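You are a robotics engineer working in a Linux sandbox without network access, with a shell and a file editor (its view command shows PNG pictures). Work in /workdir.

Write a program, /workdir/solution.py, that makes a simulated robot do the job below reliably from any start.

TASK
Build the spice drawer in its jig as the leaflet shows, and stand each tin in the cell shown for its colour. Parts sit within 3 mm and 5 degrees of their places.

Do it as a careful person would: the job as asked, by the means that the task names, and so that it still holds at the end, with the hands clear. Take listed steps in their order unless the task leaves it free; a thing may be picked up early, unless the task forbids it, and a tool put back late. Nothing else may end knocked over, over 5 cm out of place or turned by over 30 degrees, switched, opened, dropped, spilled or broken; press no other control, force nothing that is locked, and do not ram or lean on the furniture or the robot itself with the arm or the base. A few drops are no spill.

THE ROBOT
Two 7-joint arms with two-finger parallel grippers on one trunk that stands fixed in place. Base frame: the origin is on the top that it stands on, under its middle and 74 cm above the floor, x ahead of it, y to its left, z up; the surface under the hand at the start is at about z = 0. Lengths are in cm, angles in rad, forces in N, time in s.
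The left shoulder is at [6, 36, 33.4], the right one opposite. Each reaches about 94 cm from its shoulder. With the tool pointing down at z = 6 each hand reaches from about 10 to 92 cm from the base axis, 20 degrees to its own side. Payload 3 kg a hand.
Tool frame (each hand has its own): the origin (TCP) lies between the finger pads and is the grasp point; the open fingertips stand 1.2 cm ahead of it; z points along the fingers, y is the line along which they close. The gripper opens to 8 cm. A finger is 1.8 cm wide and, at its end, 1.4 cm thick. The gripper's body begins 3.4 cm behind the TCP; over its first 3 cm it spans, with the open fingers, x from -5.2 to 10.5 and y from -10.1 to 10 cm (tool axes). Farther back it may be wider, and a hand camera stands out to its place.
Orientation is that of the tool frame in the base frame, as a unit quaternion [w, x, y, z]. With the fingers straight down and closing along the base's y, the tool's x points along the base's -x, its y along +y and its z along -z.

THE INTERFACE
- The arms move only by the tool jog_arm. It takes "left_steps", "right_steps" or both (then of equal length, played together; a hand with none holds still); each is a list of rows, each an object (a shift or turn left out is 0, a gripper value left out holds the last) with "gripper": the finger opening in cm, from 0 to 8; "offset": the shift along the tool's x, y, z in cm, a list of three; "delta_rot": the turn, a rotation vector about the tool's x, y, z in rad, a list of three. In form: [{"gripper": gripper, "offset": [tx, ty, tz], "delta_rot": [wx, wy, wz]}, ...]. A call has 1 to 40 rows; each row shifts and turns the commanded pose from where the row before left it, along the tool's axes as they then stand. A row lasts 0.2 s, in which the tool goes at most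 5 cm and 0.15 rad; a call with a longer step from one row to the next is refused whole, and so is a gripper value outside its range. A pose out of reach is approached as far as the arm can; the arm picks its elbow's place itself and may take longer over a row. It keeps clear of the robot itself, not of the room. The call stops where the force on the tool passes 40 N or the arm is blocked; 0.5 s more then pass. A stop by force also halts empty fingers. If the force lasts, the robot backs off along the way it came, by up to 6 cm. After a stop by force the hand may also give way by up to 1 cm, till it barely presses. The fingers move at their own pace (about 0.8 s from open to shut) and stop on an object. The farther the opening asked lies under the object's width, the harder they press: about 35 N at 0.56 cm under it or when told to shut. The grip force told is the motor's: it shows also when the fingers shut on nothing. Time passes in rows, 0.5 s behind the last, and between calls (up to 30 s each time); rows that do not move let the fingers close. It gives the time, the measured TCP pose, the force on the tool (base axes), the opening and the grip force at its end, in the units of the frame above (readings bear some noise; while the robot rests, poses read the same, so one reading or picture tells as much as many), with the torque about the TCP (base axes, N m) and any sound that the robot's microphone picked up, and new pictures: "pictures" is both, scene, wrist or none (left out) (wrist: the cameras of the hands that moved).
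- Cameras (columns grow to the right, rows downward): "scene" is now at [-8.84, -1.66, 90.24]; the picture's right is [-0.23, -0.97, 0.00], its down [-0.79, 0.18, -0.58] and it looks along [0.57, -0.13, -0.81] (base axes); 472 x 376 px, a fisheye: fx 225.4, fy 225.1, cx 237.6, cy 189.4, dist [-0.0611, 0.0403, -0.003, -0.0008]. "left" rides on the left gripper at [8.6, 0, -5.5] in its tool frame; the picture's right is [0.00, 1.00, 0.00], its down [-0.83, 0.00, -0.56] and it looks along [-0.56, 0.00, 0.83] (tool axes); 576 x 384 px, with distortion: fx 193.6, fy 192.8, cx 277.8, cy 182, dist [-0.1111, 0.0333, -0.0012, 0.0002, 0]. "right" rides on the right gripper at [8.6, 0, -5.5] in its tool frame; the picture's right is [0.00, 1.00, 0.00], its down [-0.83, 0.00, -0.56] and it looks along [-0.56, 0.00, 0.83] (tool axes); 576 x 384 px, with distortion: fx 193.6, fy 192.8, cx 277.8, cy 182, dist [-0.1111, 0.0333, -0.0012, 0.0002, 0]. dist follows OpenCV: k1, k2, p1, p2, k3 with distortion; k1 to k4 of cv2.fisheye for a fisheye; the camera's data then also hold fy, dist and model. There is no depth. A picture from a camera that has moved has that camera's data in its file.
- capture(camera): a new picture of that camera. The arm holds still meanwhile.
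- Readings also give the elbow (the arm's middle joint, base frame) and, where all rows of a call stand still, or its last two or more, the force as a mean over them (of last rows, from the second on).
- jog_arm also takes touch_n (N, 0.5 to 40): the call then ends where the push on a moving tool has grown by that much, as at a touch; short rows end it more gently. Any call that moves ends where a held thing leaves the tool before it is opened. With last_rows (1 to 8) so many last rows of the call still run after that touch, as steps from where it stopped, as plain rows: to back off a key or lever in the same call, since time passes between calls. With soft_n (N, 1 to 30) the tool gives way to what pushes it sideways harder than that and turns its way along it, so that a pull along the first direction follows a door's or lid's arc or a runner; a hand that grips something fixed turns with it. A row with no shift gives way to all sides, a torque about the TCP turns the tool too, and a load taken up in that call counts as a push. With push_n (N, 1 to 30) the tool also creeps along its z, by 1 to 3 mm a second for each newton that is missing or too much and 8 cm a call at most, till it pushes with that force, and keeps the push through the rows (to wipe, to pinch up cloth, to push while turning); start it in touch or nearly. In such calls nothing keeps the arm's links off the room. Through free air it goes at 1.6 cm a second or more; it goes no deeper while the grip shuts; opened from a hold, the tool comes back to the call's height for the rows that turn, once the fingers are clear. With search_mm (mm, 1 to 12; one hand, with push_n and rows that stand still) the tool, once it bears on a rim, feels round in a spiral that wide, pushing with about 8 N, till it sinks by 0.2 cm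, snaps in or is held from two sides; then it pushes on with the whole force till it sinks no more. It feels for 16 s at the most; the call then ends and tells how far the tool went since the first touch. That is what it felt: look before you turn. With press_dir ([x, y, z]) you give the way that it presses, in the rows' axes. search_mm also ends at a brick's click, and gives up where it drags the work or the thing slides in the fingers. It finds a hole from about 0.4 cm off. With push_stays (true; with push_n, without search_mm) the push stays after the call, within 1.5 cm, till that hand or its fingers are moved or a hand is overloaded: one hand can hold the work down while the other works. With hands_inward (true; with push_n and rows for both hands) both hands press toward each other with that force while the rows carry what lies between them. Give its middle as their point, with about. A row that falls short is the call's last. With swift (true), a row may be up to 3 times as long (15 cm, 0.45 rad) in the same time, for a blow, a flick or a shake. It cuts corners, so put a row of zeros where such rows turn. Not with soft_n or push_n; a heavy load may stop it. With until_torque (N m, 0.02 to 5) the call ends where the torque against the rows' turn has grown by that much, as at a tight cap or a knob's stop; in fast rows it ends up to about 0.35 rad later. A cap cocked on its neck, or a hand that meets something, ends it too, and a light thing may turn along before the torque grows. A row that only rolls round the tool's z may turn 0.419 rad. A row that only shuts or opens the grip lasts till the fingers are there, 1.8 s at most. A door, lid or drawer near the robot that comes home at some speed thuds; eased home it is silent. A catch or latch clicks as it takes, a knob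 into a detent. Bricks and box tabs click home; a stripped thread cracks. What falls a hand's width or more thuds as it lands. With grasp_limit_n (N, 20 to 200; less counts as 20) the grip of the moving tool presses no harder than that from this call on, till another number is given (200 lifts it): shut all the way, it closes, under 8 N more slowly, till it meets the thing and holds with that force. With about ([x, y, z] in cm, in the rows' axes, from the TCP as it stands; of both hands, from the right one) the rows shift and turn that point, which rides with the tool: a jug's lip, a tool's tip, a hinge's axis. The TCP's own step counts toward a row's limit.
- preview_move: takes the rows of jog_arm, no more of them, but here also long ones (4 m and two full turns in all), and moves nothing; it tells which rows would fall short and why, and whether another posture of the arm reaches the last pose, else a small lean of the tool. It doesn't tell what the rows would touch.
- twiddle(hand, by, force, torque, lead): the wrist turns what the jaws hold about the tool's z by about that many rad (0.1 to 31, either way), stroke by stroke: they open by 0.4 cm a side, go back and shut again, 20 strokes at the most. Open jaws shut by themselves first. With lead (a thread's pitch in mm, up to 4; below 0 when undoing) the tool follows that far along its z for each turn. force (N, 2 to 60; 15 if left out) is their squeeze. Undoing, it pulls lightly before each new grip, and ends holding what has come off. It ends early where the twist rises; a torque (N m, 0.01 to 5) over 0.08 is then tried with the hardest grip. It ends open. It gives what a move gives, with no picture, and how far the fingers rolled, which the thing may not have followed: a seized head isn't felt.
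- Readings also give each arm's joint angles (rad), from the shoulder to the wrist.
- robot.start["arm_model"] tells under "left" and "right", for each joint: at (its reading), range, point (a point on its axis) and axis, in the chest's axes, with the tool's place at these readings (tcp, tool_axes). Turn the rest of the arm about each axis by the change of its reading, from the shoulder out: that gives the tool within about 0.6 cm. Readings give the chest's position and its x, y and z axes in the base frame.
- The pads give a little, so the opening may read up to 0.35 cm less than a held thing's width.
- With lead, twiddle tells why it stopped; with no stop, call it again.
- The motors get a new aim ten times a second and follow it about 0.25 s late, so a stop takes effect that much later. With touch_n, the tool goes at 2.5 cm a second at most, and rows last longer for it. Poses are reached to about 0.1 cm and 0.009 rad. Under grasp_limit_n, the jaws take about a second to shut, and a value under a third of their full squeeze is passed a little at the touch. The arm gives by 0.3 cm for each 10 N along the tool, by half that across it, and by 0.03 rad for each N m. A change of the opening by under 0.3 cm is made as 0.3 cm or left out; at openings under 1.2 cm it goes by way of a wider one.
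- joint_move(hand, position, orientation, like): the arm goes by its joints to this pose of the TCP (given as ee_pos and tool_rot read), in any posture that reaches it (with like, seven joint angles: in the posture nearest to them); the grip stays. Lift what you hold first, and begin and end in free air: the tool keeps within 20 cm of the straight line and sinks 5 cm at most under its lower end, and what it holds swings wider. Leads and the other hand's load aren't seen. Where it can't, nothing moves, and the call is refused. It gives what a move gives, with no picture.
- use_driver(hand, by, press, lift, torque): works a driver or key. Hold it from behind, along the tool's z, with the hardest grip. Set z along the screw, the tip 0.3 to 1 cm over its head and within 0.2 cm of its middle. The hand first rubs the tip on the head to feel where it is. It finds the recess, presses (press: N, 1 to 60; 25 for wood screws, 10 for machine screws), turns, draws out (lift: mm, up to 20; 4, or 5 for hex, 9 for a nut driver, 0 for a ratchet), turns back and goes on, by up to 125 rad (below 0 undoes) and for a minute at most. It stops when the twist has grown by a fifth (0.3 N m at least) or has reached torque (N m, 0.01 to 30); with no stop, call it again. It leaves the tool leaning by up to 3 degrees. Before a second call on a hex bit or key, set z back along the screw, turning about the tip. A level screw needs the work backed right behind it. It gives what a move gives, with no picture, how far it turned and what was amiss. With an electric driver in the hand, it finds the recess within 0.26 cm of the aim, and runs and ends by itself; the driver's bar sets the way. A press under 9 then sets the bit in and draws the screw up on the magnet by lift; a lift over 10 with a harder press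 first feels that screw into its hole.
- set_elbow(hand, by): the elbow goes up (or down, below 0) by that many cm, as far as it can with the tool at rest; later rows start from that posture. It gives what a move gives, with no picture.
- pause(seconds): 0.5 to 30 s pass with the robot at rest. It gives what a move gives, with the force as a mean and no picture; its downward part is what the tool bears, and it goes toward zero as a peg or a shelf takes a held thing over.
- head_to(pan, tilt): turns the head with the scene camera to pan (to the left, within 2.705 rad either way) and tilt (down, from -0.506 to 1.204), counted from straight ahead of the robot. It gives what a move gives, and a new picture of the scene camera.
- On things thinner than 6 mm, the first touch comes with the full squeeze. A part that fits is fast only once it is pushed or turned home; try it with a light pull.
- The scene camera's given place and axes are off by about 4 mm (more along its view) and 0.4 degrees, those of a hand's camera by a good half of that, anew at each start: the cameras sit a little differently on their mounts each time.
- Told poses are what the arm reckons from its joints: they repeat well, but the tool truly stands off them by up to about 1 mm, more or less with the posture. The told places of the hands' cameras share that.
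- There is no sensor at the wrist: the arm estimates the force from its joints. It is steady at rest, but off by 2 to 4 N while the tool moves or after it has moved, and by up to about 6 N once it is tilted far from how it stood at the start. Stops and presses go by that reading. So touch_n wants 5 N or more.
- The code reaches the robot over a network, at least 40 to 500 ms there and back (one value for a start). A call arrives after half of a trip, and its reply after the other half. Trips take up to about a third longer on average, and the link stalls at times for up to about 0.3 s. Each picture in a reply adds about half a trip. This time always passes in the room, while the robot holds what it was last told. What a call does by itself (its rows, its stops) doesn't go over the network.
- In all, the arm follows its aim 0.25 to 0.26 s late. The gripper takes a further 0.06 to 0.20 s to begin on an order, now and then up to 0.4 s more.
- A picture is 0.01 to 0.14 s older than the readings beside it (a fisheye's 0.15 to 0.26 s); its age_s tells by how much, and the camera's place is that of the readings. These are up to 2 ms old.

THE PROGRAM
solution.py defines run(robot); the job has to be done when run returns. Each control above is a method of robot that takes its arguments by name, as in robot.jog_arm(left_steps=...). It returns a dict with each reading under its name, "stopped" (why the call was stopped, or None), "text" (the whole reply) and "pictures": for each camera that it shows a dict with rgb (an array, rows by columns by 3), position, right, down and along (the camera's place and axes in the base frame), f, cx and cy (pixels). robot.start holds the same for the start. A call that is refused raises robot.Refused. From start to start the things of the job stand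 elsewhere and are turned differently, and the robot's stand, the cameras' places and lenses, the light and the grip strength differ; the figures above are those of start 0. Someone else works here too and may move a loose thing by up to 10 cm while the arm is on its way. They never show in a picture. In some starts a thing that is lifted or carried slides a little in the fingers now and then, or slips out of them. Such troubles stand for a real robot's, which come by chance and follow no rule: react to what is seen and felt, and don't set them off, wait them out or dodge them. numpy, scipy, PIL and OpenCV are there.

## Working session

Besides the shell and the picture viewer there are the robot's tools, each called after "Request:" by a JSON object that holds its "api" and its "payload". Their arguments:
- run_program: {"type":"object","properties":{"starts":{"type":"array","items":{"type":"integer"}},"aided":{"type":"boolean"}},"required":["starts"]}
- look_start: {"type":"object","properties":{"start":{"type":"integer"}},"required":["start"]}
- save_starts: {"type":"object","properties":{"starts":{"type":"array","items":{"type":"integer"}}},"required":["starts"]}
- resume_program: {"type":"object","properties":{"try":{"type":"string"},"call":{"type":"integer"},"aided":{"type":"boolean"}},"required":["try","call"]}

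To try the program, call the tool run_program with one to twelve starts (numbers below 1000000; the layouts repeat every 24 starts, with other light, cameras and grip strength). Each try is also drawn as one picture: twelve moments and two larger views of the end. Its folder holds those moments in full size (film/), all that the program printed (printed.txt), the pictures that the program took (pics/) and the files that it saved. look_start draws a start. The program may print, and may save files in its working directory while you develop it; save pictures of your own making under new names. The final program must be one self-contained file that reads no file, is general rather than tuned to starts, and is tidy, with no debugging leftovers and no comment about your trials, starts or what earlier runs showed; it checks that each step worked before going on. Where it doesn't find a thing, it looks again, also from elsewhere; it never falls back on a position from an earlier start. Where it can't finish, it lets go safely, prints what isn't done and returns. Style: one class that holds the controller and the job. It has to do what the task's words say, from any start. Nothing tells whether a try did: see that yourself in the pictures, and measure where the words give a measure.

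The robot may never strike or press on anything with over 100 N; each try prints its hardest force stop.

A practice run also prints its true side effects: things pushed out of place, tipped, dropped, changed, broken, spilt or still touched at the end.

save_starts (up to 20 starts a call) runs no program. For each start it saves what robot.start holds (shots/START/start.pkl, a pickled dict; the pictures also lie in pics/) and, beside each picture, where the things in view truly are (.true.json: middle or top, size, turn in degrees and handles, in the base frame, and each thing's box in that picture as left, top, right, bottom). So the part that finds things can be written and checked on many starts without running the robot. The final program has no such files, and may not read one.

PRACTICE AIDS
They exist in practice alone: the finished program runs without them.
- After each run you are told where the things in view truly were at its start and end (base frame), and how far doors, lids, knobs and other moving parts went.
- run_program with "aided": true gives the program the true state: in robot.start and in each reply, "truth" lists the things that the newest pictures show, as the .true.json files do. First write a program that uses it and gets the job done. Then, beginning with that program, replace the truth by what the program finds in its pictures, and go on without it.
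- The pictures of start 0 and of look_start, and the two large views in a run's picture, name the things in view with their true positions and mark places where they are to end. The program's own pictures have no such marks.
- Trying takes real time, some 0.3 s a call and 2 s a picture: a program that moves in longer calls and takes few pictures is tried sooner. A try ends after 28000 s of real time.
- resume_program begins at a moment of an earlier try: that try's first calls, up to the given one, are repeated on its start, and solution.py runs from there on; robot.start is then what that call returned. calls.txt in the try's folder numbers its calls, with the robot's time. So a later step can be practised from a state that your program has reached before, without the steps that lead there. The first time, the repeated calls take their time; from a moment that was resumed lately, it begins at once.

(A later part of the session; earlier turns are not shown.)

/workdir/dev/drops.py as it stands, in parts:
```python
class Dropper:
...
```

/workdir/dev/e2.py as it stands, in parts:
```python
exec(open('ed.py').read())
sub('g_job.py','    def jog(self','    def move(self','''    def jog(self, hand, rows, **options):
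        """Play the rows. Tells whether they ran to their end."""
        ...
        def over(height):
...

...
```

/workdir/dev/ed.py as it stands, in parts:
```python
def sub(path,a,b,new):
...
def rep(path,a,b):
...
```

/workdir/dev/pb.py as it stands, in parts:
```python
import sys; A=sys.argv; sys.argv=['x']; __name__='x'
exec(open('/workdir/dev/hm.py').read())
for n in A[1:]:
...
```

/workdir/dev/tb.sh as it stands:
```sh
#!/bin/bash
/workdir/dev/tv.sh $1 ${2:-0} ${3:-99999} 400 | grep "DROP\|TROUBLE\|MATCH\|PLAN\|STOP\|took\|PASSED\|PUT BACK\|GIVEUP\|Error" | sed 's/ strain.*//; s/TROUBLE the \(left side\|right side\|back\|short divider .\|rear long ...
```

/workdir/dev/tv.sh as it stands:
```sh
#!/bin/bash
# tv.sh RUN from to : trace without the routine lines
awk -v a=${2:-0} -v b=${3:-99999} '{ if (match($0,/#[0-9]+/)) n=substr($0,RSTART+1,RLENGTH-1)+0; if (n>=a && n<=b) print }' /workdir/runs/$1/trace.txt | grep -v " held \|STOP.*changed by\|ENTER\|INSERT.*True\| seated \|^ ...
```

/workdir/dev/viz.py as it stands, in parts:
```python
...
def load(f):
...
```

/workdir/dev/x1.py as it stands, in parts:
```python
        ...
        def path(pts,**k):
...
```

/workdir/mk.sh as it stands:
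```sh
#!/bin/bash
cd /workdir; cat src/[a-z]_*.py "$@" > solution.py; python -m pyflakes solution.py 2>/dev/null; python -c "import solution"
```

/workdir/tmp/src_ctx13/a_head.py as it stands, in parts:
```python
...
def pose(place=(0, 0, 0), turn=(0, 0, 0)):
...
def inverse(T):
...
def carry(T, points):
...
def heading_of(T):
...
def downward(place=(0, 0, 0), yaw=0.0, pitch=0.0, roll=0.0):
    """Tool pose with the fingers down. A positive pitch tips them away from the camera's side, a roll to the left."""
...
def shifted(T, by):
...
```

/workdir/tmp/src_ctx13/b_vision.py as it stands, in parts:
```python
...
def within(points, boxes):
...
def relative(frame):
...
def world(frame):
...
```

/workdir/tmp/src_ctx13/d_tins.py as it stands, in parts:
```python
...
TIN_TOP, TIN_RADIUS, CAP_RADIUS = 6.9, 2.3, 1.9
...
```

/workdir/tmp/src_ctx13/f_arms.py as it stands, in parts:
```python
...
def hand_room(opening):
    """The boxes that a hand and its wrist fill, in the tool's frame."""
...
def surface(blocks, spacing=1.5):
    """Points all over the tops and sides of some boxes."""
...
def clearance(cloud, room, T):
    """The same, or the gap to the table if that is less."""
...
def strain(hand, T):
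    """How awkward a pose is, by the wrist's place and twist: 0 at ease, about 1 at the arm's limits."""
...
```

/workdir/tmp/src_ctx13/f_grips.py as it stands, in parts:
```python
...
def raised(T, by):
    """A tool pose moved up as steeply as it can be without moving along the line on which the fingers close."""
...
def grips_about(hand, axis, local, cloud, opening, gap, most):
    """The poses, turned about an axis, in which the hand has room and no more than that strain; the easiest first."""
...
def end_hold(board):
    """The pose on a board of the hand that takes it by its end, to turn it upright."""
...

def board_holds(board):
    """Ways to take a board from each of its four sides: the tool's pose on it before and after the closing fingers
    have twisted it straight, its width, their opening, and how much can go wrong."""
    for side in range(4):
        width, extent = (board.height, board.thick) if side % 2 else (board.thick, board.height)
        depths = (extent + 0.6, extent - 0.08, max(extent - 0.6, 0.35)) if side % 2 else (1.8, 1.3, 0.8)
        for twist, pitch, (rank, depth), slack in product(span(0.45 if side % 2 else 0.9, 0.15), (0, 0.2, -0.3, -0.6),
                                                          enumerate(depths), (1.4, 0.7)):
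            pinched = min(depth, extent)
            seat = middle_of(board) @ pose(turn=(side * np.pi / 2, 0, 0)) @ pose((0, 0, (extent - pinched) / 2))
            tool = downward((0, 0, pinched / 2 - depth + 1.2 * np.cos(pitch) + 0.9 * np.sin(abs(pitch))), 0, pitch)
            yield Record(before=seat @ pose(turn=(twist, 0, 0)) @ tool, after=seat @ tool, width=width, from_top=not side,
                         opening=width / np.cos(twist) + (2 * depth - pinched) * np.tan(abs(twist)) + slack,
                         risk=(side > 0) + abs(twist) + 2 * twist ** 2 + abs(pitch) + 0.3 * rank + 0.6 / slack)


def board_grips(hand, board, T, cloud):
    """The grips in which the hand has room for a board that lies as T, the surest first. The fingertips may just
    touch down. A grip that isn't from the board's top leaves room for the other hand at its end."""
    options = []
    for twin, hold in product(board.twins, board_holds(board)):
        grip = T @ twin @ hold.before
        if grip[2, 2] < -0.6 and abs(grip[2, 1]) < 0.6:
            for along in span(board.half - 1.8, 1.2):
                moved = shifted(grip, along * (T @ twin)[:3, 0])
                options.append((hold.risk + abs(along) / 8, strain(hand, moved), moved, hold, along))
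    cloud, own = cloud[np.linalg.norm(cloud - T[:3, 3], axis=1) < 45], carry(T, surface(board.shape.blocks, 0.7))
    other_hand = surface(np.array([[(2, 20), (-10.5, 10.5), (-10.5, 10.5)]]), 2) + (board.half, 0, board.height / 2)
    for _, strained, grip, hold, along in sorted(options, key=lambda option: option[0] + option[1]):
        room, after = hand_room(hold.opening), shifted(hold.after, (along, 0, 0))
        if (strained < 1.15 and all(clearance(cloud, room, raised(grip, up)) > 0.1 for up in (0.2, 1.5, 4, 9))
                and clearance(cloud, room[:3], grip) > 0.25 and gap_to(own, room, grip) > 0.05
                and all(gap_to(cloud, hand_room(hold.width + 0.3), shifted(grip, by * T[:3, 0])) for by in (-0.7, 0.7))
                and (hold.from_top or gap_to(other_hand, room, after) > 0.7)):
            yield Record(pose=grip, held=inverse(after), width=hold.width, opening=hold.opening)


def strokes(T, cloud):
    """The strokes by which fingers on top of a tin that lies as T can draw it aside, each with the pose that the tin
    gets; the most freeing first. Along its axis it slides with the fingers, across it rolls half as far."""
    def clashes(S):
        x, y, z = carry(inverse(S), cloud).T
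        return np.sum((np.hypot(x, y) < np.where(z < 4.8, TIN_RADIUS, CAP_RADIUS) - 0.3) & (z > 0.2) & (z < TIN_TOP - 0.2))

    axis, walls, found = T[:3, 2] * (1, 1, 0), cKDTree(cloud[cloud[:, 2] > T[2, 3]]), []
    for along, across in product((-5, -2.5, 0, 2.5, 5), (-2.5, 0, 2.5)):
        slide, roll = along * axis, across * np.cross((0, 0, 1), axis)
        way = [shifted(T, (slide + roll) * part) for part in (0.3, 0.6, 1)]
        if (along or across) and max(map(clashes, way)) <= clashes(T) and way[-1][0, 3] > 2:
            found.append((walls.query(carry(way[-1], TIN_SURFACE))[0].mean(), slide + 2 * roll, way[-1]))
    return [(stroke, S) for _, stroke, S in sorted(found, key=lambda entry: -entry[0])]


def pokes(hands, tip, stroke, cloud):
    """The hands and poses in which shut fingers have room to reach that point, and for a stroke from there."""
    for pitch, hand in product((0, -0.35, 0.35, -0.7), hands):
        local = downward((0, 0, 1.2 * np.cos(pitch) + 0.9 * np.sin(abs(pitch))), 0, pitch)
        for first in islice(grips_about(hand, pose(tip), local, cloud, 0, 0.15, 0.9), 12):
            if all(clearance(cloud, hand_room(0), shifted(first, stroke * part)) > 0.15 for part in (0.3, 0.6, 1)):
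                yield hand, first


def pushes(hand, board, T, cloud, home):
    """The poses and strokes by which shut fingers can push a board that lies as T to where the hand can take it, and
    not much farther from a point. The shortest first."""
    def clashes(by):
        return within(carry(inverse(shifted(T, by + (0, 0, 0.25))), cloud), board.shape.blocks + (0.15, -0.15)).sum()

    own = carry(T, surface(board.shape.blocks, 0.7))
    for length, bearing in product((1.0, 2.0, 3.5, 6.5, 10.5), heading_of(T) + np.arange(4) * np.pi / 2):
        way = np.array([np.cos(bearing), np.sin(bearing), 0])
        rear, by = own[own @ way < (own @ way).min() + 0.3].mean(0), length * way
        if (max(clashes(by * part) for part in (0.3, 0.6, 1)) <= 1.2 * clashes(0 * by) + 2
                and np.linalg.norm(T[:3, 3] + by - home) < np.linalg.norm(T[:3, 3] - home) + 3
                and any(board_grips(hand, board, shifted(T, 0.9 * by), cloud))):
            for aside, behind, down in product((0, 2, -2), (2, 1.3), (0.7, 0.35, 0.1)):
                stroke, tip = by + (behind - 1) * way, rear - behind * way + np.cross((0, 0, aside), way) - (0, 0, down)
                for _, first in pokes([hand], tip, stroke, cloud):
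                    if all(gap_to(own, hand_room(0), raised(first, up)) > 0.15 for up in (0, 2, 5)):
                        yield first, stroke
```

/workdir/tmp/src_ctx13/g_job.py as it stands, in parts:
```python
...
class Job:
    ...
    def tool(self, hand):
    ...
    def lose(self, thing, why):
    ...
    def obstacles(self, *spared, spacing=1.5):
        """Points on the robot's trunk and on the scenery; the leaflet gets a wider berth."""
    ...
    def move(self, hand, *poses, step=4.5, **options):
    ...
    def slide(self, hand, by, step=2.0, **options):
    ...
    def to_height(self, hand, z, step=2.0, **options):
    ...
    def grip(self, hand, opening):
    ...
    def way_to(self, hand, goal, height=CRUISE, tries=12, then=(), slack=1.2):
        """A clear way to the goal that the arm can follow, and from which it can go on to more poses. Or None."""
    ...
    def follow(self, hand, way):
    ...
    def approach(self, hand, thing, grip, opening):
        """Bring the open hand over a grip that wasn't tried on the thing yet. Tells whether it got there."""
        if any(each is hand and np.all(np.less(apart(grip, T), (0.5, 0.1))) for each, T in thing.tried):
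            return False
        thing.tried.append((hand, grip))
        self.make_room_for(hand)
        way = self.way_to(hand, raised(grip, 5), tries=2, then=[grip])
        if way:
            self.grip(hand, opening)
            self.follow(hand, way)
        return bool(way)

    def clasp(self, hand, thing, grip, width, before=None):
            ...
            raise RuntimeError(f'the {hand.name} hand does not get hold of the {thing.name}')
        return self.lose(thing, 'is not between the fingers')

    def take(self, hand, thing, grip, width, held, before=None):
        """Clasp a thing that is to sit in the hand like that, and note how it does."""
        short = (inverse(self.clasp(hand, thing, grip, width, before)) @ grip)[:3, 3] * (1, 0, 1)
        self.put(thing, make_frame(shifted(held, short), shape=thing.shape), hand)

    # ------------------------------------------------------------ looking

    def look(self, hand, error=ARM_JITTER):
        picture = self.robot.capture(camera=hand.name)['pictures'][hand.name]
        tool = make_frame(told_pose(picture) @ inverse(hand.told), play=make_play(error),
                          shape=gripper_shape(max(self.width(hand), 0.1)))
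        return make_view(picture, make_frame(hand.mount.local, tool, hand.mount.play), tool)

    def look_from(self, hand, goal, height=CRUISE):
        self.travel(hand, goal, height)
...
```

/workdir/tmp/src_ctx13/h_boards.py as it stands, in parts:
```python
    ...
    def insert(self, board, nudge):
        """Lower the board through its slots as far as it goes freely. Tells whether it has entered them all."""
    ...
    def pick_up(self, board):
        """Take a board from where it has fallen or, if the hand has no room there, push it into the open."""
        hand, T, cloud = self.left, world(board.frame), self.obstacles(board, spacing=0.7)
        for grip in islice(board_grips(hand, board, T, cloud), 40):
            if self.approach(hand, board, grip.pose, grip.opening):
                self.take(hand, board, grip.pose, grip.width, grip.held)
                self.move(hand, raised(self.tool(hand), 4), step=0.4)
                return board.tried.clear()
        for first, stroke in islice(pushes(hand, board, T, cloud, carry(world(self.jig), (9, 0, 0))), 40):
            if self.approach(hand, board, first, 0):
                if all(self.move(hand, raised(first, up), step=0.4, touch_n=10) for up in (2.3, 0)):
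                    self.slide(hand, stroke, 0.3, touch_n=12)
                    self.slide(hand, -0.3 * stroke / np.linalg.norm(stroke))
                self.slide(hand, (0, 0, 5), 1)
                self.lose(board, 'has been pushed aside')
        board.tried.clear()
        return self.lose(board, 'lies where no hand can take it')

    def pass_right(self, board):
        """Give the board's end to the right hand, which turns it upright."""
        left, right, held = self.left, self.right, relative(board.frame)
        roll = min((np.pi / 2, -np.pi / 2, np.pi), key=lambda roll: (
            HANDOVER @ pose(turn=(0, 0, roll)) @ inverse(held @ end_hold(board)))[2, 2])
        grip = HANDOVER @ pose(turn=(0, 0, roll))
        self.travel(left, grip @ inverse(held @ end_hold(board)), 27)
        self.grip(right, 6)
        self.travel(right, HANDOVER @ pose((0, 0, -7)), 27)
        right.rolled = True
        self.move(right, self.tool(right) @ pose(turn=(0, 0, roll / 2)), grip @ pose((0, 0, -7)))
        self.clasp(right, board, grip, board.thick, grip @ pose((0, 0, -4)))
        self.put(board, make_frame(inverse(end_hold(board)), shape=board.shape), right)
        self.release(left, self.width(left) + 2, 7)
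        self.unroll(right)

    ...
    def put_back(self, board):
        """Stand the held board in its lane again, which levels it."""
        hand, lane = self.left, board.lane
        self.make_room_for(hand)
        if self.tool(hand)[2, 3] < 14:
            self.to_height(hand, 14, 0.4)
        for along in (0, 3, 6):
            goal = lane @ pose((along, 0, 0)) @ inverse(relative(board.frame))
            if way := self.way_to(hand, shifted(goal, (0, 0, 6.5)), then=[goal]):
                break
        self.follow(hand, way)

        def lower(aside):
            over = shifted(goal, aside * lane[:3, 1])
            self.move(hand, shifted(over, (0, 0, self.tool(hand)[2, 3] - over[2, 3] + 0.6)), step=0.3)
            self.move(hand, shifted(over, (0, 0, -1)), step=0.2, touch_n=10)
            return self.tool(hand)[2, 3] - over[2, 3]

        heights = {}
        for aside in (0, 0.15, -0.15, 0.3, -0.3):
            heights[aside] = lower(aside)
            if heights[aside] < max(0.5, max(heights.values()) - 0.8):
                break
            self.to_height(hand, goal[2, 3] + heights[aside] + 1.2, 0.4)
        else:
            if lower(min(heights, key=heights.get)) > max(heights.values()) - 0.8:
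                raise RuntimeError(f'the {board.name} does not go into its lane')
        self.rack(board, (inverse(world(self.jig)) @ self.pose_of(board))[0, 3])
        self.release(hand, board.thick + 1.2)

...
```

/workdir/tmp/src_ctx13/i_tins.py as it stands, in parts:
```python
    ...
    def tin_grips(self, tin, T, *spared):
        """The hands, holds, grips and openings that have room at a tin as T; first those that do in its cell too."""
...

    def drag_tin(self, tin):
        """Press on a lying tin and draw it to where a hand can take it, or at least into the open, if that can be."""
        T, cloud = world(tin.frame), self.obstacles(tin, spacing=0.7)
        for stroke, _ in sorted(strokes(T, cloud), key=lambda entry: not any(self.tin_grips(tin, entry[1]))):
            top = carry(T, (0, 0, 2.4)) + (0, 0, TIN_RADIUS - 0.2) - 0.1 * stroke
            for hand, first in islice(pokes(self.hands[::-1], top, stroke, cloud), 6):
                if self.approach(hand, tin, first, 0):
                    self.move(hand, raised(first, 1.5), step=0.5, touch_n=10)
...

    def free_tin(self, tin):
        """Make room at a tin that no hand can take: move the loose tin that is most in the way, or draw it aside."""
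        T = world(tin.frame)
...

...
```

```bash
cd /workdir && for n in 96 101 103; do echo == $n; dev/tb.sh 051_start$n | tail -24; done; echo == 93; dev/tb.sh 051_start93 | tail -32
```

```text
== 96
#75 DROP left side [1.18 0.55 -3.14]
#77 ! has slipped out of the fingers
#90 M 0.71 [39.37 36.76 2.95] y-3 t77 T[39.4 36.8 3.0] y-3.0 t77
#93 P [38.19 0.01 4.14 -0.07 -0. 0.08] open 7.0
#98 ! is not between the fingers
#111 M 0.72 [39.6 38.78 2.31] y-96 t90 T[39.6 38.9 2.4] y1.0 t90
#111 ! lies where no hand can take it
#124 M 0.63 [38.77 38.8 2.46] y167 t93 T[39.6 38.9 2.4] y1.0 t90
#124 ! lies where no hand can take it
#137 M 0.64 [38.76 38.78 2.35] y-180 t92 T[39.6 38.9 2.4] y1.0 t90
#137 ! lies where no hand can take it
#150 M 0.64 [38.74 38.78 2.3] y-177 t91 T[39.6 38.9 2.4] y1.0 t90
#150 ! lies where no hand can take it
#163 M 0.65 [38.76 38.76 2.39] y177 t94 T[39.6 38.9 2.4] y1.0 t90
#163 ! lies where no hand can take it
#163 GIVEUP left side
== 101
 #221 took left w 1.17 [0.05 0. 4.52 0. 314.16 0.]
 #223 PASSED left [33.31 17.57 28.79] pitch 0.1 T[33.3 17.6 28.8] y-71.0 t0
 #231 PUT BACK [37.61 30.97 0.65] T[37.6 30.9 3.2] y0.0 t0
#279 DROP rear long [-0.33 0.32 -3.32]
#281 TROUBLE the rear long has slipped out of the fingers
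#294 M 0.84 [36.26 35.2 2.19] y-7 t88 Tdi [36.3 35.3 2.1] y0.0 t90
#297 P [47.52 -0.02 3.23 -0.5 0. 0.] open 0.0
#302 TROUBLE the rear long has been pushed aside
#315 M 0.79 [32.36 35.33 2.2] y-164 t91 Tdi [32.4 35.4 2.1] y-1.0 t90
#322 P [43.62 -0.03 3.22 -0.5 0. 0.] open 0.0
#327 TROUBLE the rear long has been pushed aside
#340 M 0.77 [30.91 35.43 2.19] y-160 t91 Tdi [31.0 35.6 2.1] y-1.0 t90
#343 P [42.17 -0.03 3.43 0.03 -0.35 0.] open 0.0
#348 TROUBLE the rear long has been pushed aside
#361 M 0.79 [29.15 35.48 2.19] y-4 t88 Tdi [29.2 35.6 2.1] y-1.0 t90
#364 P [40.41 -0.03 3.27 -0.5 0. 0.] open 0.0
#369 TROUBLE the rear long has been pushed aside
#382 M 0.79 [28.38 35.53 2.19] y-24 t90 Tdi [28.4 35.6 2.1] y-1.0 t90
#385 P [39.64 -0.03 3.25 -0.49 0. 0.] open 0.0
#390 TROUBLE the rear long has been pushed aside
#403 M 0.76 [28.37 35.52 2.17] y-12 t88 Tdi [28.4 35.6 2.1] y-1.0 t90
#406 P [39.63 -0.03 3.44 -1.54 -0.35 0.] open 0.0
#411 TROUBLE the rear long has been pushed aside
#411 GIVEUP rear long
== 103
#65 DROP left side [1.06 -1.09 -2.46]
#67 ! has slipped out of the fingers
#80 M 0.80 [37.47 44.8 3.73] y-9 t19 T[37.4 44.8 3.8] y-8.0 t19
#83 P [32.51 0.25 5.63 -0.41 -0.05 0.32] open 2.6
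 #86 took left w 1.17 [0.03 0. 4.64 0. 314.16 0.]
#92 ! has slipped out of the fingers
#105 M 0.57 [39.06 49.96 3.44] y0 t43 T[39.0 49.9 3.4] y0.0 t43
#108 P [23.87 0.53 4.21 0.7 -0.35 0.] open 0.0
#113 ! has been pushed aside
#126 M 0.59 [39.01 49.96 3.43] y0 t43 T[39.0 49.9 3.4] y0.0 t43
#129 P [23.82 0.53 4.23 0.87 -0.35 0.] open 0.0
#134 ! has been pushed aside
#147 M 0.57 [39.04 49.94 3.46] y0 t43 T[39.0 49.9 3.4] y0.0 t43
#150 P [23.85 0.53 4.27 0.52 -0.35 0.] open 0.0
#155 ! has been pushed aside
#168 M 0.59 [39.13 49.96 3.46] y0 t43 T[39.1 49.9 3.4] y0.0 t43
#171 P [23.93 0.52 4.26 1.05 -0.35 0.] open 0.0
#176 ! has been pushed aside
#189 M 0.58 [39.14 49.95 3.47] y0 t43 T[39.1 49.9 3.4] y0.0 t43
#192 P [23.93 0.52 4.29 1.22 -0.35 0.] open 0.0
#197 ! has been pushed aside
#197 GIVEUP left side
== 93
 #362 took left w 0.55 [-0. 0. 3.02 0. 314.16 0.]
 #364 PASSED left [33.2 17.9 28.7] pitch 0.6 Tdi [33.1 18.1 28.7] y-71.0 t1
 #372 PUT BACK [37.47 43.01 0.68] Tdi [37.3 43.4 2.4] y0.0 t0
#420 DROP short 1 [-0.4 0.94 -3.07]
#422 TROUBLE the short 1 has slipped out of the fingers
#435 M 0.88 [46.02 47.85 3.7] y-1 t0 Td [46.1 47.9 3.6] y-1.0 t0
#438 P [41.73 0.29 4.88 -0.31 -0. 0.3] open 2.6
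 #441 took left w 0.57 [-0.02 0. 2.94 0. 314.16 0.]
 #449 PUT BACK [45.82 46.71 0.76] Td [45.9 46.9 2.4] y0.0 t0
#584 DROP short 4 [1.39 0.7 -1.63]
#586 TROUBLE the short 4 has slipped out of the fingers
#599 M 0.86 [32.89 51.26 3.68] y-0 t0 Td [33.1 51.3 3.6] y0.0 t0
#602 P [30.94 0.52 5.09 -0.52 -0.3 -0.] open 2.0
 #605 took left w 0.57 [0.01 0. 3.23 -0. -284.16 -0.]
 #613 PUT BACK [31.05 50.75 0.64] Td [31.2 50.7 2.4] y-1.0 t0
#642 TROUBLE the short 4 has slipped out of the fingers
#655 M 0.77 [40.86 29.53 2.17] y-5 t89 Td [40.9 29.5 2.1] y-10.0 t90
#658 P [35.47 -0.18 3.15 0.01 0. -0.01] open 5.0
 #661 took left w 3.51 [0.02 0.98 1.8 -0. 222.14 -222.14]
 #674 PASSED right 0.61 Td [35.8 10.0 29.0] y-71.0 t1
 #684 took left w 0.57 [0.02 0. 3.01 0. 314.16 0.]
 #686 PASSED left [35.88 9.87 28.98] pitch 0.4 Td [35.8 10.0 28.9] y-71.0 t0
 #715 PUT BACK [31.25 50.75 0.64] Td [31.1 49.3 2.1] y0.0 t90
#742 TROUBLE the short 4 is not between the fingers
#755 M 0.81 [30.93 49.3 2.17] y-168 t90 Td [31.1 49.3 2.1] y0.0 t90
#758 P [27.22 0.51 3.37 -0.52 -0.3 0.] open 5.0
 #761 took left w 3.49 [-1.24 1.21 1.8 -31.13 -206. 206.]
#772 TROUBLE the right hand does not get hold of the short 4
#785 TROUBLE the right hand does not get hold of the short 4
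#798 TROUBLE the right hand does not get hold of the short 4
#811 TROUBLE the right hand does not get hold of the short 4
#817 GIVEUP short 4
```

```bash
cd /workdir && python dev/lg.py 051_start93 686 717 | grep -v preview | cut -c1-200; python dev/lg.py 051_start93 760 773 | cut -c1-260; dev/tv.sh 051_start93 684 775 400 | cut -c1-200 | head -30
```

```text
686 rx4 t 1370.9 [39.77, -1.63, 28.98] F [0.7, 2.0, -4.0] M [-0.05, 0.04, -0.04] w 6.03 
688 rx25 t 1377.0 [30.24, -62.05, 34.74] F [1.0, -0.6, -0.7] M [0.12, 0.3, 0.04] w 6.03 
689 rx1 t 1378.0 [30.06, -61.99, 35.01] F [0.4, 0.3, -1.6] M [0.01, 0.09, -0.22] w 6.03 
700 lx40 t 1390.1 [31.12, 50.78, 25.17] F [0.2, -0.9, 0.1] M [0.02, 0.16, 0.05] w 0.57 
701 lx4 t 1392.2 [31.15, 50.83, 10.25] F [-0.1, -0.6, -0.3] M [-0.12, 0.12, -0.1] w 0.57 
702 lx3 t 1393.6 [31.21, 50.69, 10.88] F [0.5, 0.1, -0.6] M [-0.21, 0.2, -0.08] w 0.57 
703 lx40 touch_n=10 t 1402.4 [31.19, 50.76, 6.99] F [-0.1, -0.6, -0.6] M [-0.13, 0.09, 0.09] w 0.57 
704 lx2 touch_n=10 t 1403.5 [31.19, 50.76, 6.99] F [-0.1, -0.5, -0.2] M [-0.15, 0.09, 0.09] w 0.57 
705 lx3 t 1404.9 [31.15, 50.69, 8.16] F [-1.1, -0.4, -1.6] M [-0.11, 0.09, 0.04] w 0.57 
706 lx3 t 1406.3 [31.23, 50.87, 8.79] F [0.3, -0.7, -1.0] M [0.0, 0.17, -0.05] w 0.57 
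707 lx31 touch_n=10 t 1413.3 [31.2, 50.9, 6.81] F [1.2, -0.5, -1.3] M [-0.07, 0.25, -0.12] w 0.57 
708 lx3 t 1414.9 [31.21, 50.91, 8.0] F [0.9, -1.3, -0.7] M [0.06, 0.25, -0.14] w 0.57 
709 lx3 t 1416.3 [31.15, 50.59, 8.58] F [0.1, -0.7, -0.6] M [0.05, 0.14, 0.06] w 0.57 
710 lx30 touch_n=10 t 1423.1 [31.16, 50.56, 7.04] F [0.5, -0.6, 0.3] M [-0.14, 0.13, 0.07] w 0.57 
711 lx4 t 1424.7 [31.17, 50.52, 8.23] F [1.1, 0.5, -0.8] M [-0.17, 0.18, 0.1] w 0.57 
712 lx3 t 1426.0 [31.26, 51.08, 8.85] F [0.8, -0.2, -0.8] M [-0.05, 0.25, -0.01] w 0.57 
713 lx31 touch_n=10 t 1432.0 [31.24, 51.02, 4.92] F [-0.6, -1.1, 0.1] M [-0.07, 0.1, 0.0] w 0.57 row 23 (left hand): the force on the tool changed by as muc
714 lx1{'gripper': 1.7999999999999998} t 1433.2 [31.17, 50.98, 4.91] F [-0.5, -1.1, -0.3] M [-0.1, 0.07, 0.06] w 1.76 
715 lx4 t 1435.8 [31.16, 51.0, 9.88] F [0.9, -0.5, -1.9] M [-0.05, 0.24, 0.02] w 1.76 
716 lx1{'gripper': 0.0} t 1437.3 [31.17, 51.01, 9.87] F [0.9, -0.6, -1.9] M [-0.03, 0.25, 0.02] w 0.0 
760 lx5 touch_n=10 t 1533.9 [29.7, 49.29, 3.38] F [0.8, 0.1, -0.1] M [-0.12, 0.15, 0.07] w 4.96 
761 lx1{'gripper': 0.0} t 1535.6 [29.69, 49.29, 3.39] F [0.7, 0.1, 0.2] M [-0.12, 0.14, 0.06] w 3.49 
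762 lx10 t 1538.4 [29.72, 49.26, 7.37] F [0.0, -0.3, -0.7] M [-0.15, 0.05, 0.02] w 3.49 
763 preview_move lx19
764 lx19 t 1543.4 [35.2, 11.11, 30.18] F [0.2, -0.8, -0.3] M [-0.05, 0.26, 0.08] w 3.49 
765 rx1{'gripper': 6.0} t 1544.4 [30.05, -62.06, 34.97] F [0.1, 0.4, -1.9] M [-0.1, 0.01, -0.17] w 6.03 
766 preview_move rx25
767 rx25 t 1550.5 [39.64, -1.54, 28.93] F [1.7, 0.2, -3.2] M [-0.11, -0.09, 0.04] w 6.03 
768 rx12 t 1553.7 [39.78, -1.66, 29.01] F [1.7, 0.1, -4.2] M [-0.08, -0.08, 0.12] w 6.03 
769 rx7 touch_n=10 t 1555.8 [38.92, 1.19, 29.02] F [0.2, 0.4, -4.9] M [0.11, -0.04, -0.17] w 6.03 
770 rx9 touch_n=10 t 1558.6 [37.76, 4.33, 28.98] F [1.1, -0.5, -4.7] M [0.01, 0.0, -0.13] w 6.03 row 9 (right hand): the force on the tool changed by as muc
771 rx1{'gripper': 6.03} t 1559.7 [37.76, 4.32, 28.98] F [1.2, -0.3, -4.6] M [0.0, 0.0, -0.13] w 6.03 
772 rx7 t 1561.9 [39.71, -1.66, 29.02] F [-0.4, 2.3, -4.2] M [-0.14, 0.15, -0.1] w 6.03 
773 rx12 t 1565.0 [39.66, -1.65, 29.04] F [1.6, 0.6, -4.5] M [-0.02, 0.02, -0.04] w 6.03 
 #684 took left w 0.57 tool in thing [0.02 0. 3.01 0. 314.16 0.]
 #686 PASSED left [35.88 9.87 28.98] pitch 0.4 T short d [35.8, 10.0, 28.9] y-71.0 t0 [27.1, 30.8]
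 #690 preview row 17: joint 4 at its end (1 is at the shoulder); short by 3.3 cm and
 #691 preview row 27: joint 4 at its end (1 is at the shoulder); short by 3.1 cm and
 #692 preview row 18: joint 4 at its end (1 is at the shoulder); short by 3.3 cm and
 #693 preview row 18: joint 4 at its end (1 is at the shoulder); short by 3.3 cm and
 #694 preview row 29: joint 4 at its end (1 is at the shoulder); short by 3.3 cm and
 #695 preview row 20: joint 4 at its end (1 is at the shoulder); short by 3.3 cm and
 #696 preview row 25: joint 4 at its end (1 is at the shoulder); short by 3.3 cm and
 #697 preview row 35: joint 4 at its end (1 is at the shoulder); short by 3.3 cm and
 #698 preview row 27: joint 4 at its end (1 is at the shoulder); short by 3.3 cm and
 #715 PUT BACK [31.25 50.75 0.64] T short d [31.1, 49.3, 2.1] y0.0 t90 [1.8, 2.4]
#737 == short 4 racked [31.03 50.75 0.64] [-0.07 -0. 0. -0.36 -0. -0.1] share 0.54 T short d [31.1, 49.3, 2.1] y0.0 t90 [1.8, 2.4]
#742 TROUBLE the short 4 is not between the fingers merit 0.67
#755 MATCH short 4 [31.03 50.75] merit 0.81 [30.93 49.3 2.17] yaw -168 tilt 90 T short d [31.1, 49.3, 2.1] y0.0 t90 [1.8, 2.4]
#758 PLAN short 4 [30.94 51.1 2.18] left [27.22 0.51 3.37 -0.52 -0.3 0.] open 5.0 strain 0.09 1
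 #761 took left w 3.49 tool in thing [-1.24 1.21 1.8 -31.13 -206. 206.]
#772 TROUBLE the right hand does not get hold of the short 4 merit 0.70
```

```bash
cd /workdir && python dev/lg.py 051_start103 84 92 | cut -c1-200;  python dev/lg.py 051_start103 108 113 | cut -c1-200; python dev/lg.py 051_start96 93 98 | cut -c1-200
```

```text
84 lx6 touch_n=10 t 179.1 [37.31, 43.47, 7.79] F [1.7, 0.9, 1.0] M [-0.16, 0.12, 0.32] w 2.61 
85 lx5 touch_n=10 t 181.0 [37.49, 44.13, 5.64] F [2.1, -1.3, 2.3] M [0.09, 0.32, 0.38] w 2.61 
86 lx1{'gripper': 0.0} t 182.4 [37.5, 44.12, 5.65] F [2.3, -1.4, 2.2] M [0.08, 0.37, 0.4] w 1.17 
87 lx10 t 185.3 [37.33, 43.1, 9.4] F [2.6, 7.4, -2.5] M [0.0, 0.09, -0.25] w 1.21 
88 lx12 t 188.6 [37.24, 42.96, 14.03] F [1.9, 0.9, -0.4] M [-0.11, 0.16, 0.23] w 1.17 
89 preview_move lx7
90 lx6 t 191.1 [37.33, 48.38, 11.68] F [1.7, 0.3, 0.5] M [-0.05, 0.29, 0.06] w 1.17 
91 lx3 t 192.6 [37.16, 48.41, 12.28] F [0.7, -0.1, -1.5] M [-0.03, 0.14, 0.21] w 1.17 
92 lx40 touch_n=10 t 193.4 [37.16, 48.4, 12.17] F [1.2, 0.1, -0.8] M [0.04, 0.12, 0.21] w 0.0 row 1 (left hand): the held thing left the tool; the comman
108 lx10 t 242.1 [26.65, 47.98, 9.12] F [-0.6, -0.4, 2.3] M [-0.06, -0.04, 0.09] w 0.0 
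109 lx7 touch_n=10 t 244.4 [26.75, 48.0, 6.53] F [1.9, -1.1, 2.2] M [0.03, 0.13, 0.03] w 0.0 
110 lx6 touch_n=10 t 246.4 [26.67, 47.95, 4.2] F [1.9, -0.4, 1.1] M [-0.06, 0.2, 0.21] w 0.0 
111 lx11 touch_n=12 t 249.6 [29.62, 47.93, 4.17] F [-0.8, -0.5, 2.1] M [0.02, 0.03, 0.02] w 0.0 
112 lx1 t 250.6 [29.29, 47.96, 4.17] F [1.4, -2.3, 0.5] M [0.3, 0.25, 0.0] w 0.0 
113 lx6 t 252.7 [29.3, 47.92, 9.15] F [1.3, -0.2, -0.9] M [-0.06, 0.13, 0.01] w 0.0 
93 lx8 t 172.3 [44.11, 36.06, 9.13] F [-0.9, 1.7, -1.8] M [-0.35, -0.1, 0.15] w 7.03 
94 lx6 touch_n=10 t 174.2 [44.11, 36.29, 6.46] F [0.7, -0.4, 0.2] M [-0.03, -0.11, 0.38] w 7.03 
95 lx5 touch_n=10 t 175.8 [44.12, 36.5, 4.14] F [0.6, -1.0, -0.6] M [0.09, 0.08, 0.25] w 7.03 
96 lx1{'gripper': 0.0} t 177.5 [44.13, 36.54, 4.21] F [0.7, 0.5, 3.3] M [-0.19, -0.06, 0.31] w 0.0 
97 lx1{'gripper': 7.03} t 179.2 [44.11, 36.49, 4.12] F [-0.1, -0.4, -0.1] M [-0.2, -0.11, 0.21] w 7.07 
98 lx6 t 181.2 [44.14, 36.01, 9.17] F [-0.8, -0.3, 0.6] M [-0.19, -0.07, -0.06] w 7.07 
```

```bash
cd /workdir && python - <<'E'
import pickle
st,log=pickle.load(open('runs/051_start93/log.pkl','rb'))
for k in (699,700,701,702,703,704,707,713):
    n,kw,r=log[k-1]; t=r['text']; print(k,n,[l[:260] for l in t.split('\n') if not l.startswith(('left_','right_','chest','head','time')) or 'left_elbow' in l or 'left_joint' in l],r.get('stopped'))
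E
```

```text
699 preview_move ['every row is in reach'] None
700 jog_arm ['left_joint angles: [0.236, -1.016, -0.827, 2.909, -0.749, 1.176, 0.045]', 'left_elbow: [-15.9, 47.5, 54.79]', "left joints allow a turn about the tool's z of: [4.014, -3.491]"] None
701 jog_arm ['left_joint angles: [0.417, -0.337, -1.23, 2.997, -0.913, 0.403, 0.066]', 'left_elbow: [2.0, 46.3, 64.1]', "left joints allow a turn about the tool's z of: [0.0, -2.094]"] None
702 jog_arm ['left_joint angles: [0.384, -0.38, -1.194, 2.998, -0.918, 0.449, 0.075]', 'left_elbow: [0.6, 46.48, 63.89]', "left joints allow a turn about the tool's z of: [0.0, -2.094]"] None
703 jog_arm ['left_joint angles: [1.08, -0.037, -1.723, 3.032, -0.363, 0.105, -0.283]', 'left_elbow: [12.01, 41.99, 64.91]', "left joints allow a turn about the tool's z of: [0.0, -2.443]"] None
704 jog_arm ['left_joint angles: [1.08, -0.037, -1.723, 3.032, -0.363, 0.105, -0.283]', 'left_elbow: [12.01, 41.99, 64.91]', "left joints allow a turn about the tool's z of: [0.0, -2.443]"] None
707 jog_arm ['left_joint angles: [1.386, -0.037, -2.033, 3.028, -0.372, 0.098, -0.286]', 'left_elbow: [12.41, 42.09, 64.79]', "left joints allow a turn about the tool's z of: [0.0, -2.443]"] None
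713 jog_arm ['left_joint angles: [1.792, -0.178, -2.613, 2.929, -1.049, 0.098, 0.218]', 'left_elbow: [12.8, 47.42, 63.2]', "left joints allow a turn about the tool's z of: [1.396, -2.094]", "stopped in row 23 (left hand): the force on the tool changed by as much as was asked; the commanded pose now lies on the row's line, as far along as the tool got"] stopped in row 23 (left hand): the force on the tool changed by as much as was asked; the commanded pose now lies on the row's line, as far along as the tool got
```

```bash
cd /workdir && export OMP_NUM_THREADS=1 OPENBLAS_NUM_THREADS=1; cat > /tmp/e5.py <<'E'
import sys; sys.path.insert(0,'/workdir/dev')
from ed import *
sub('f_grips.py', "def pokes(", None, '''def board_strokes(hand, board, T, cloud, home):
    """The strokes by which fingers on top of a board that lies as T can draw it to where the hand takes it with ease,
    and not much farther from a point. The shortest first."""
    def clashes(by):
        return within(carry(inverse(shifted(T, by + (0, 0, 0.25))), cloud), board.shape.blocks + (0.15, -0.15)).sum()

    for length, bearing in product((1.2, 2.2, 3.5, 6.5, 10.5), heading_of(T) + np.array([1, 3, 0, 2]) * np.pi / 2):
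        by = length * np.array([np.cos(bearing), np.sin(bearing), 0])
        if (max(clashes(by * part) for part in (0.3, 0.6, 1)) <= 1.2 * clashes(0 * by) + 2
                and np.linalg.norm(T[:3, 3] + by - home) < np.linalg.norm(T[:3, 3] - home) + 5
                and any(board_grips(hand, board, shifted(T, 0.85 * by), cloud, 0.5))):
            yield by


def pokes(hands, tip, stroke, cloud):
    """The hands and poses in which shut fingers have room to reach that point, and for a stroke from there."""
    for pitch, hand in product((0, -0.35, 0.35, -0.7), hands):
        local = downward((0, 0, 1.2 * np.cos(pitch) + 0.9 * np.sin(abs(pitch))), 0, pitch)
        for first in islice(grips_about(hand, pose(tip), local, cloud, 0, 0.15, 0.9), 12):
            if all(clearance(cloud, hand_room(0), shifted(first, stroke * part)) > 0.15 for part in (0.3, 0.6, 1)):
                yield hand, first
''')
rep('f_grips.py', "def strokes(T, cloud):", "def tin_strokes(T, cloud):")
rep('f_grips.py', "def board_grips(hand, board, T, cloud):", "def board_grips(hand, board, T, cloud, most=1.15):")
rep('f_grips.py', "if (strained < 1.15 and", "if (strained < most and")
rep('f_grips.py', """    other_hand = surface(np.array([[(2, 20), (-10.5, 10.5), (-10.5, 10.5)]]), 2) + (board.half, 0, board.height / 2)
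""", """    other_hand = carry(end_hold(board), np.r_[surface(np.array([[(-10.5, 10.5), (-10.5, 10.5), (-20, -3.4)]]), 2),
                                              surface(hand_room(end_opening(board))[3:], 1)])
""")
rep('f_grips.py', """def board_holds(board):""", """def end_opening(board):
    return board.thick + 2 + board.half / 5


def board_holds(board):""")
rep('f_grips.py', """            pinched = min(depth, extent)
""", """            if side % 2 and depth - abs(twist) * width / 2 < 0.3:
                continue
            pinched = min(depth, extent)
""")
rep('h_boards.py', "self.grip(right, 6)", "self.grip(right, end_opening(board))")
sub('h_boards.py', "        for first, stroke in islice(pushes(", "        board.tried.clear()\n        return self.lose(board, 'lies", '''        own = carry(T, surface(board.shape.blocks, 0.7))
        crest = own[own[:, 2] > own[:, 2].max() - 0.4].mean(0)
        for stroke in board_strokes(hand, board, T, cloud, carry(world(self.jig), (9, 0, 0))):
            self.drag(board, [hand], crest, stroke, cloud)
''')
rep('h_boards.py', "push it into the open.", "draw it into the open.")
sub('h_boards.py', "        for along in (0, 3, 6):", "        self.follow(hand, way)\n\n        def lower", '''        goals = [lane @ pose((along, 0, 0)) @ inverse(relative(board.frame)) for along in (0, 2, 4, 6, 9)]
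        for goal in sorted(goals, key=lambda T: max(strain(hand, T), 0.3))[:3]:
            if way := self.way_to(hand, shifted(goal, (0, 0, 6.5)), then=[goal]):
                break
''')
rep('h_boards.py', """            self.move(hand, shifted(over, (0, 0, -1)), step=0.2, touch_n=10)
""", """            if self.move(hand, shifted(over, (0, 0, -1)), step=0.2, touch_n=10) and self.tool(hand)[2, 3] > over[2, 3] + 0.5:
                raise RuntimeError(f'the {hand.name} hand does not reach down to the rack')
""")
sub('i_tins.py', "    def drag_tin(self", "    def free_tin(", '''    def drag_tin(self, tin):
        """Draw a lying tin to where a hand can take it, or at least into the open, if that can be."""
        T, cloud = world(tin.frame), self.obstacles(tin, spacing=0.7)
        for stroke, _ in sorted(tin_strokes(T, cloud), key=lambda entry: not any(self.tin_grips(tin, entry[1]))):
            self.drag(tin, self.hands[::-1], carry(T, (0, 0, 2.4)) + (0, 0, TIN_RADIUS - 0.2) - 0.1 * stroke, stroke, cloud)

''')
rep('g_job.py', """    # ------------------------------------------------------------ looking
""", '''    def drag(self, thing, hands, top, stroke, cloud):
        """If one of these hands has room, press on a thing's top with shut fingers and draw it aside; it is lost then."""
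        for hand, first in islice(pokes(hands, top, stroke, cloud), 6):
            if self.approach(hand, thing, first, 0):
                self.move(hand, raised(first, 1.5), step=0.5, touch_n=10)
                if not self.to_height(hand, first[2, 3] - 0.8, 0.1, touch_n=8):
                    self.slide(hand, (0, 0, -0.2))
                    self.slide(hand, stroke, 0.3, touch_n=15)
                self.slide(hand, (0, 0, 5), 1)
                self.lose(thing, 'has been drawn aside')

    # ------------------------------------------------------------ looking
''')
E
python /tmp/e5.py; sed -i 's/^    for f,s in islice(pushes.*/    for s in islice(board_strokes(job.left,b,P,cloud,carry(world(job.jig),(9,0,0))),2): print(" stroke",s.round(1),"%.1fs"%(time.process_time()-t0))/' dev/pb.py; grep -n "strokes\|pushes" dev/*.py | cut -c1-100; ./mk.sh dev/spy.py;  (timeout 560 python dev/pb.py 050_start93_243 050_start102_109 > tmp/a.txt 2>&1 & timeout 560 python dev/pb.py 050_start96_343 > tmp/b.txt 2>&1; wait); cat tmp/a.txt tmp/b.txt
```

```text
dev/cover.py:14:    if g is None: t1=time.time(); s=next(((h,f,shifted(f,k),any(job.tin_grips(tin,S)
dev/pb.py:9:    for s in islice(board_strokes(job.left,b,P,cloud,carry(world(job.jig),(9,0,0))),2): 
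050_start93_243 right side m 0.80 [40.749 28.146  2.4  ] t91
 grips 0 [] 1.8s
 stroke [0.  1.2 0. ] 1.9s
 stroke [10.5 -0.2  0. ] 21.6s
050_start102_109 right side m 0.81 [37.195 17.661  2.362] t90
 grips 0 [] 1.8s
 stroke [-0.   2.2  0. ] 8.9s
 stroke [-10.5  -0.1   0. ] 24.1s
050_start96_343 right side m 0.73 [36.581 39.864  2.349] t89
 grips 0 [] 1.6s
 stroke [ 0.  -1.2  0. ] 3.4s
```

```bash
cd /workdir && ./mk.sh dev/spy.py dev/drops.py dev/chaos_c.py
```

```text
(no output)
```

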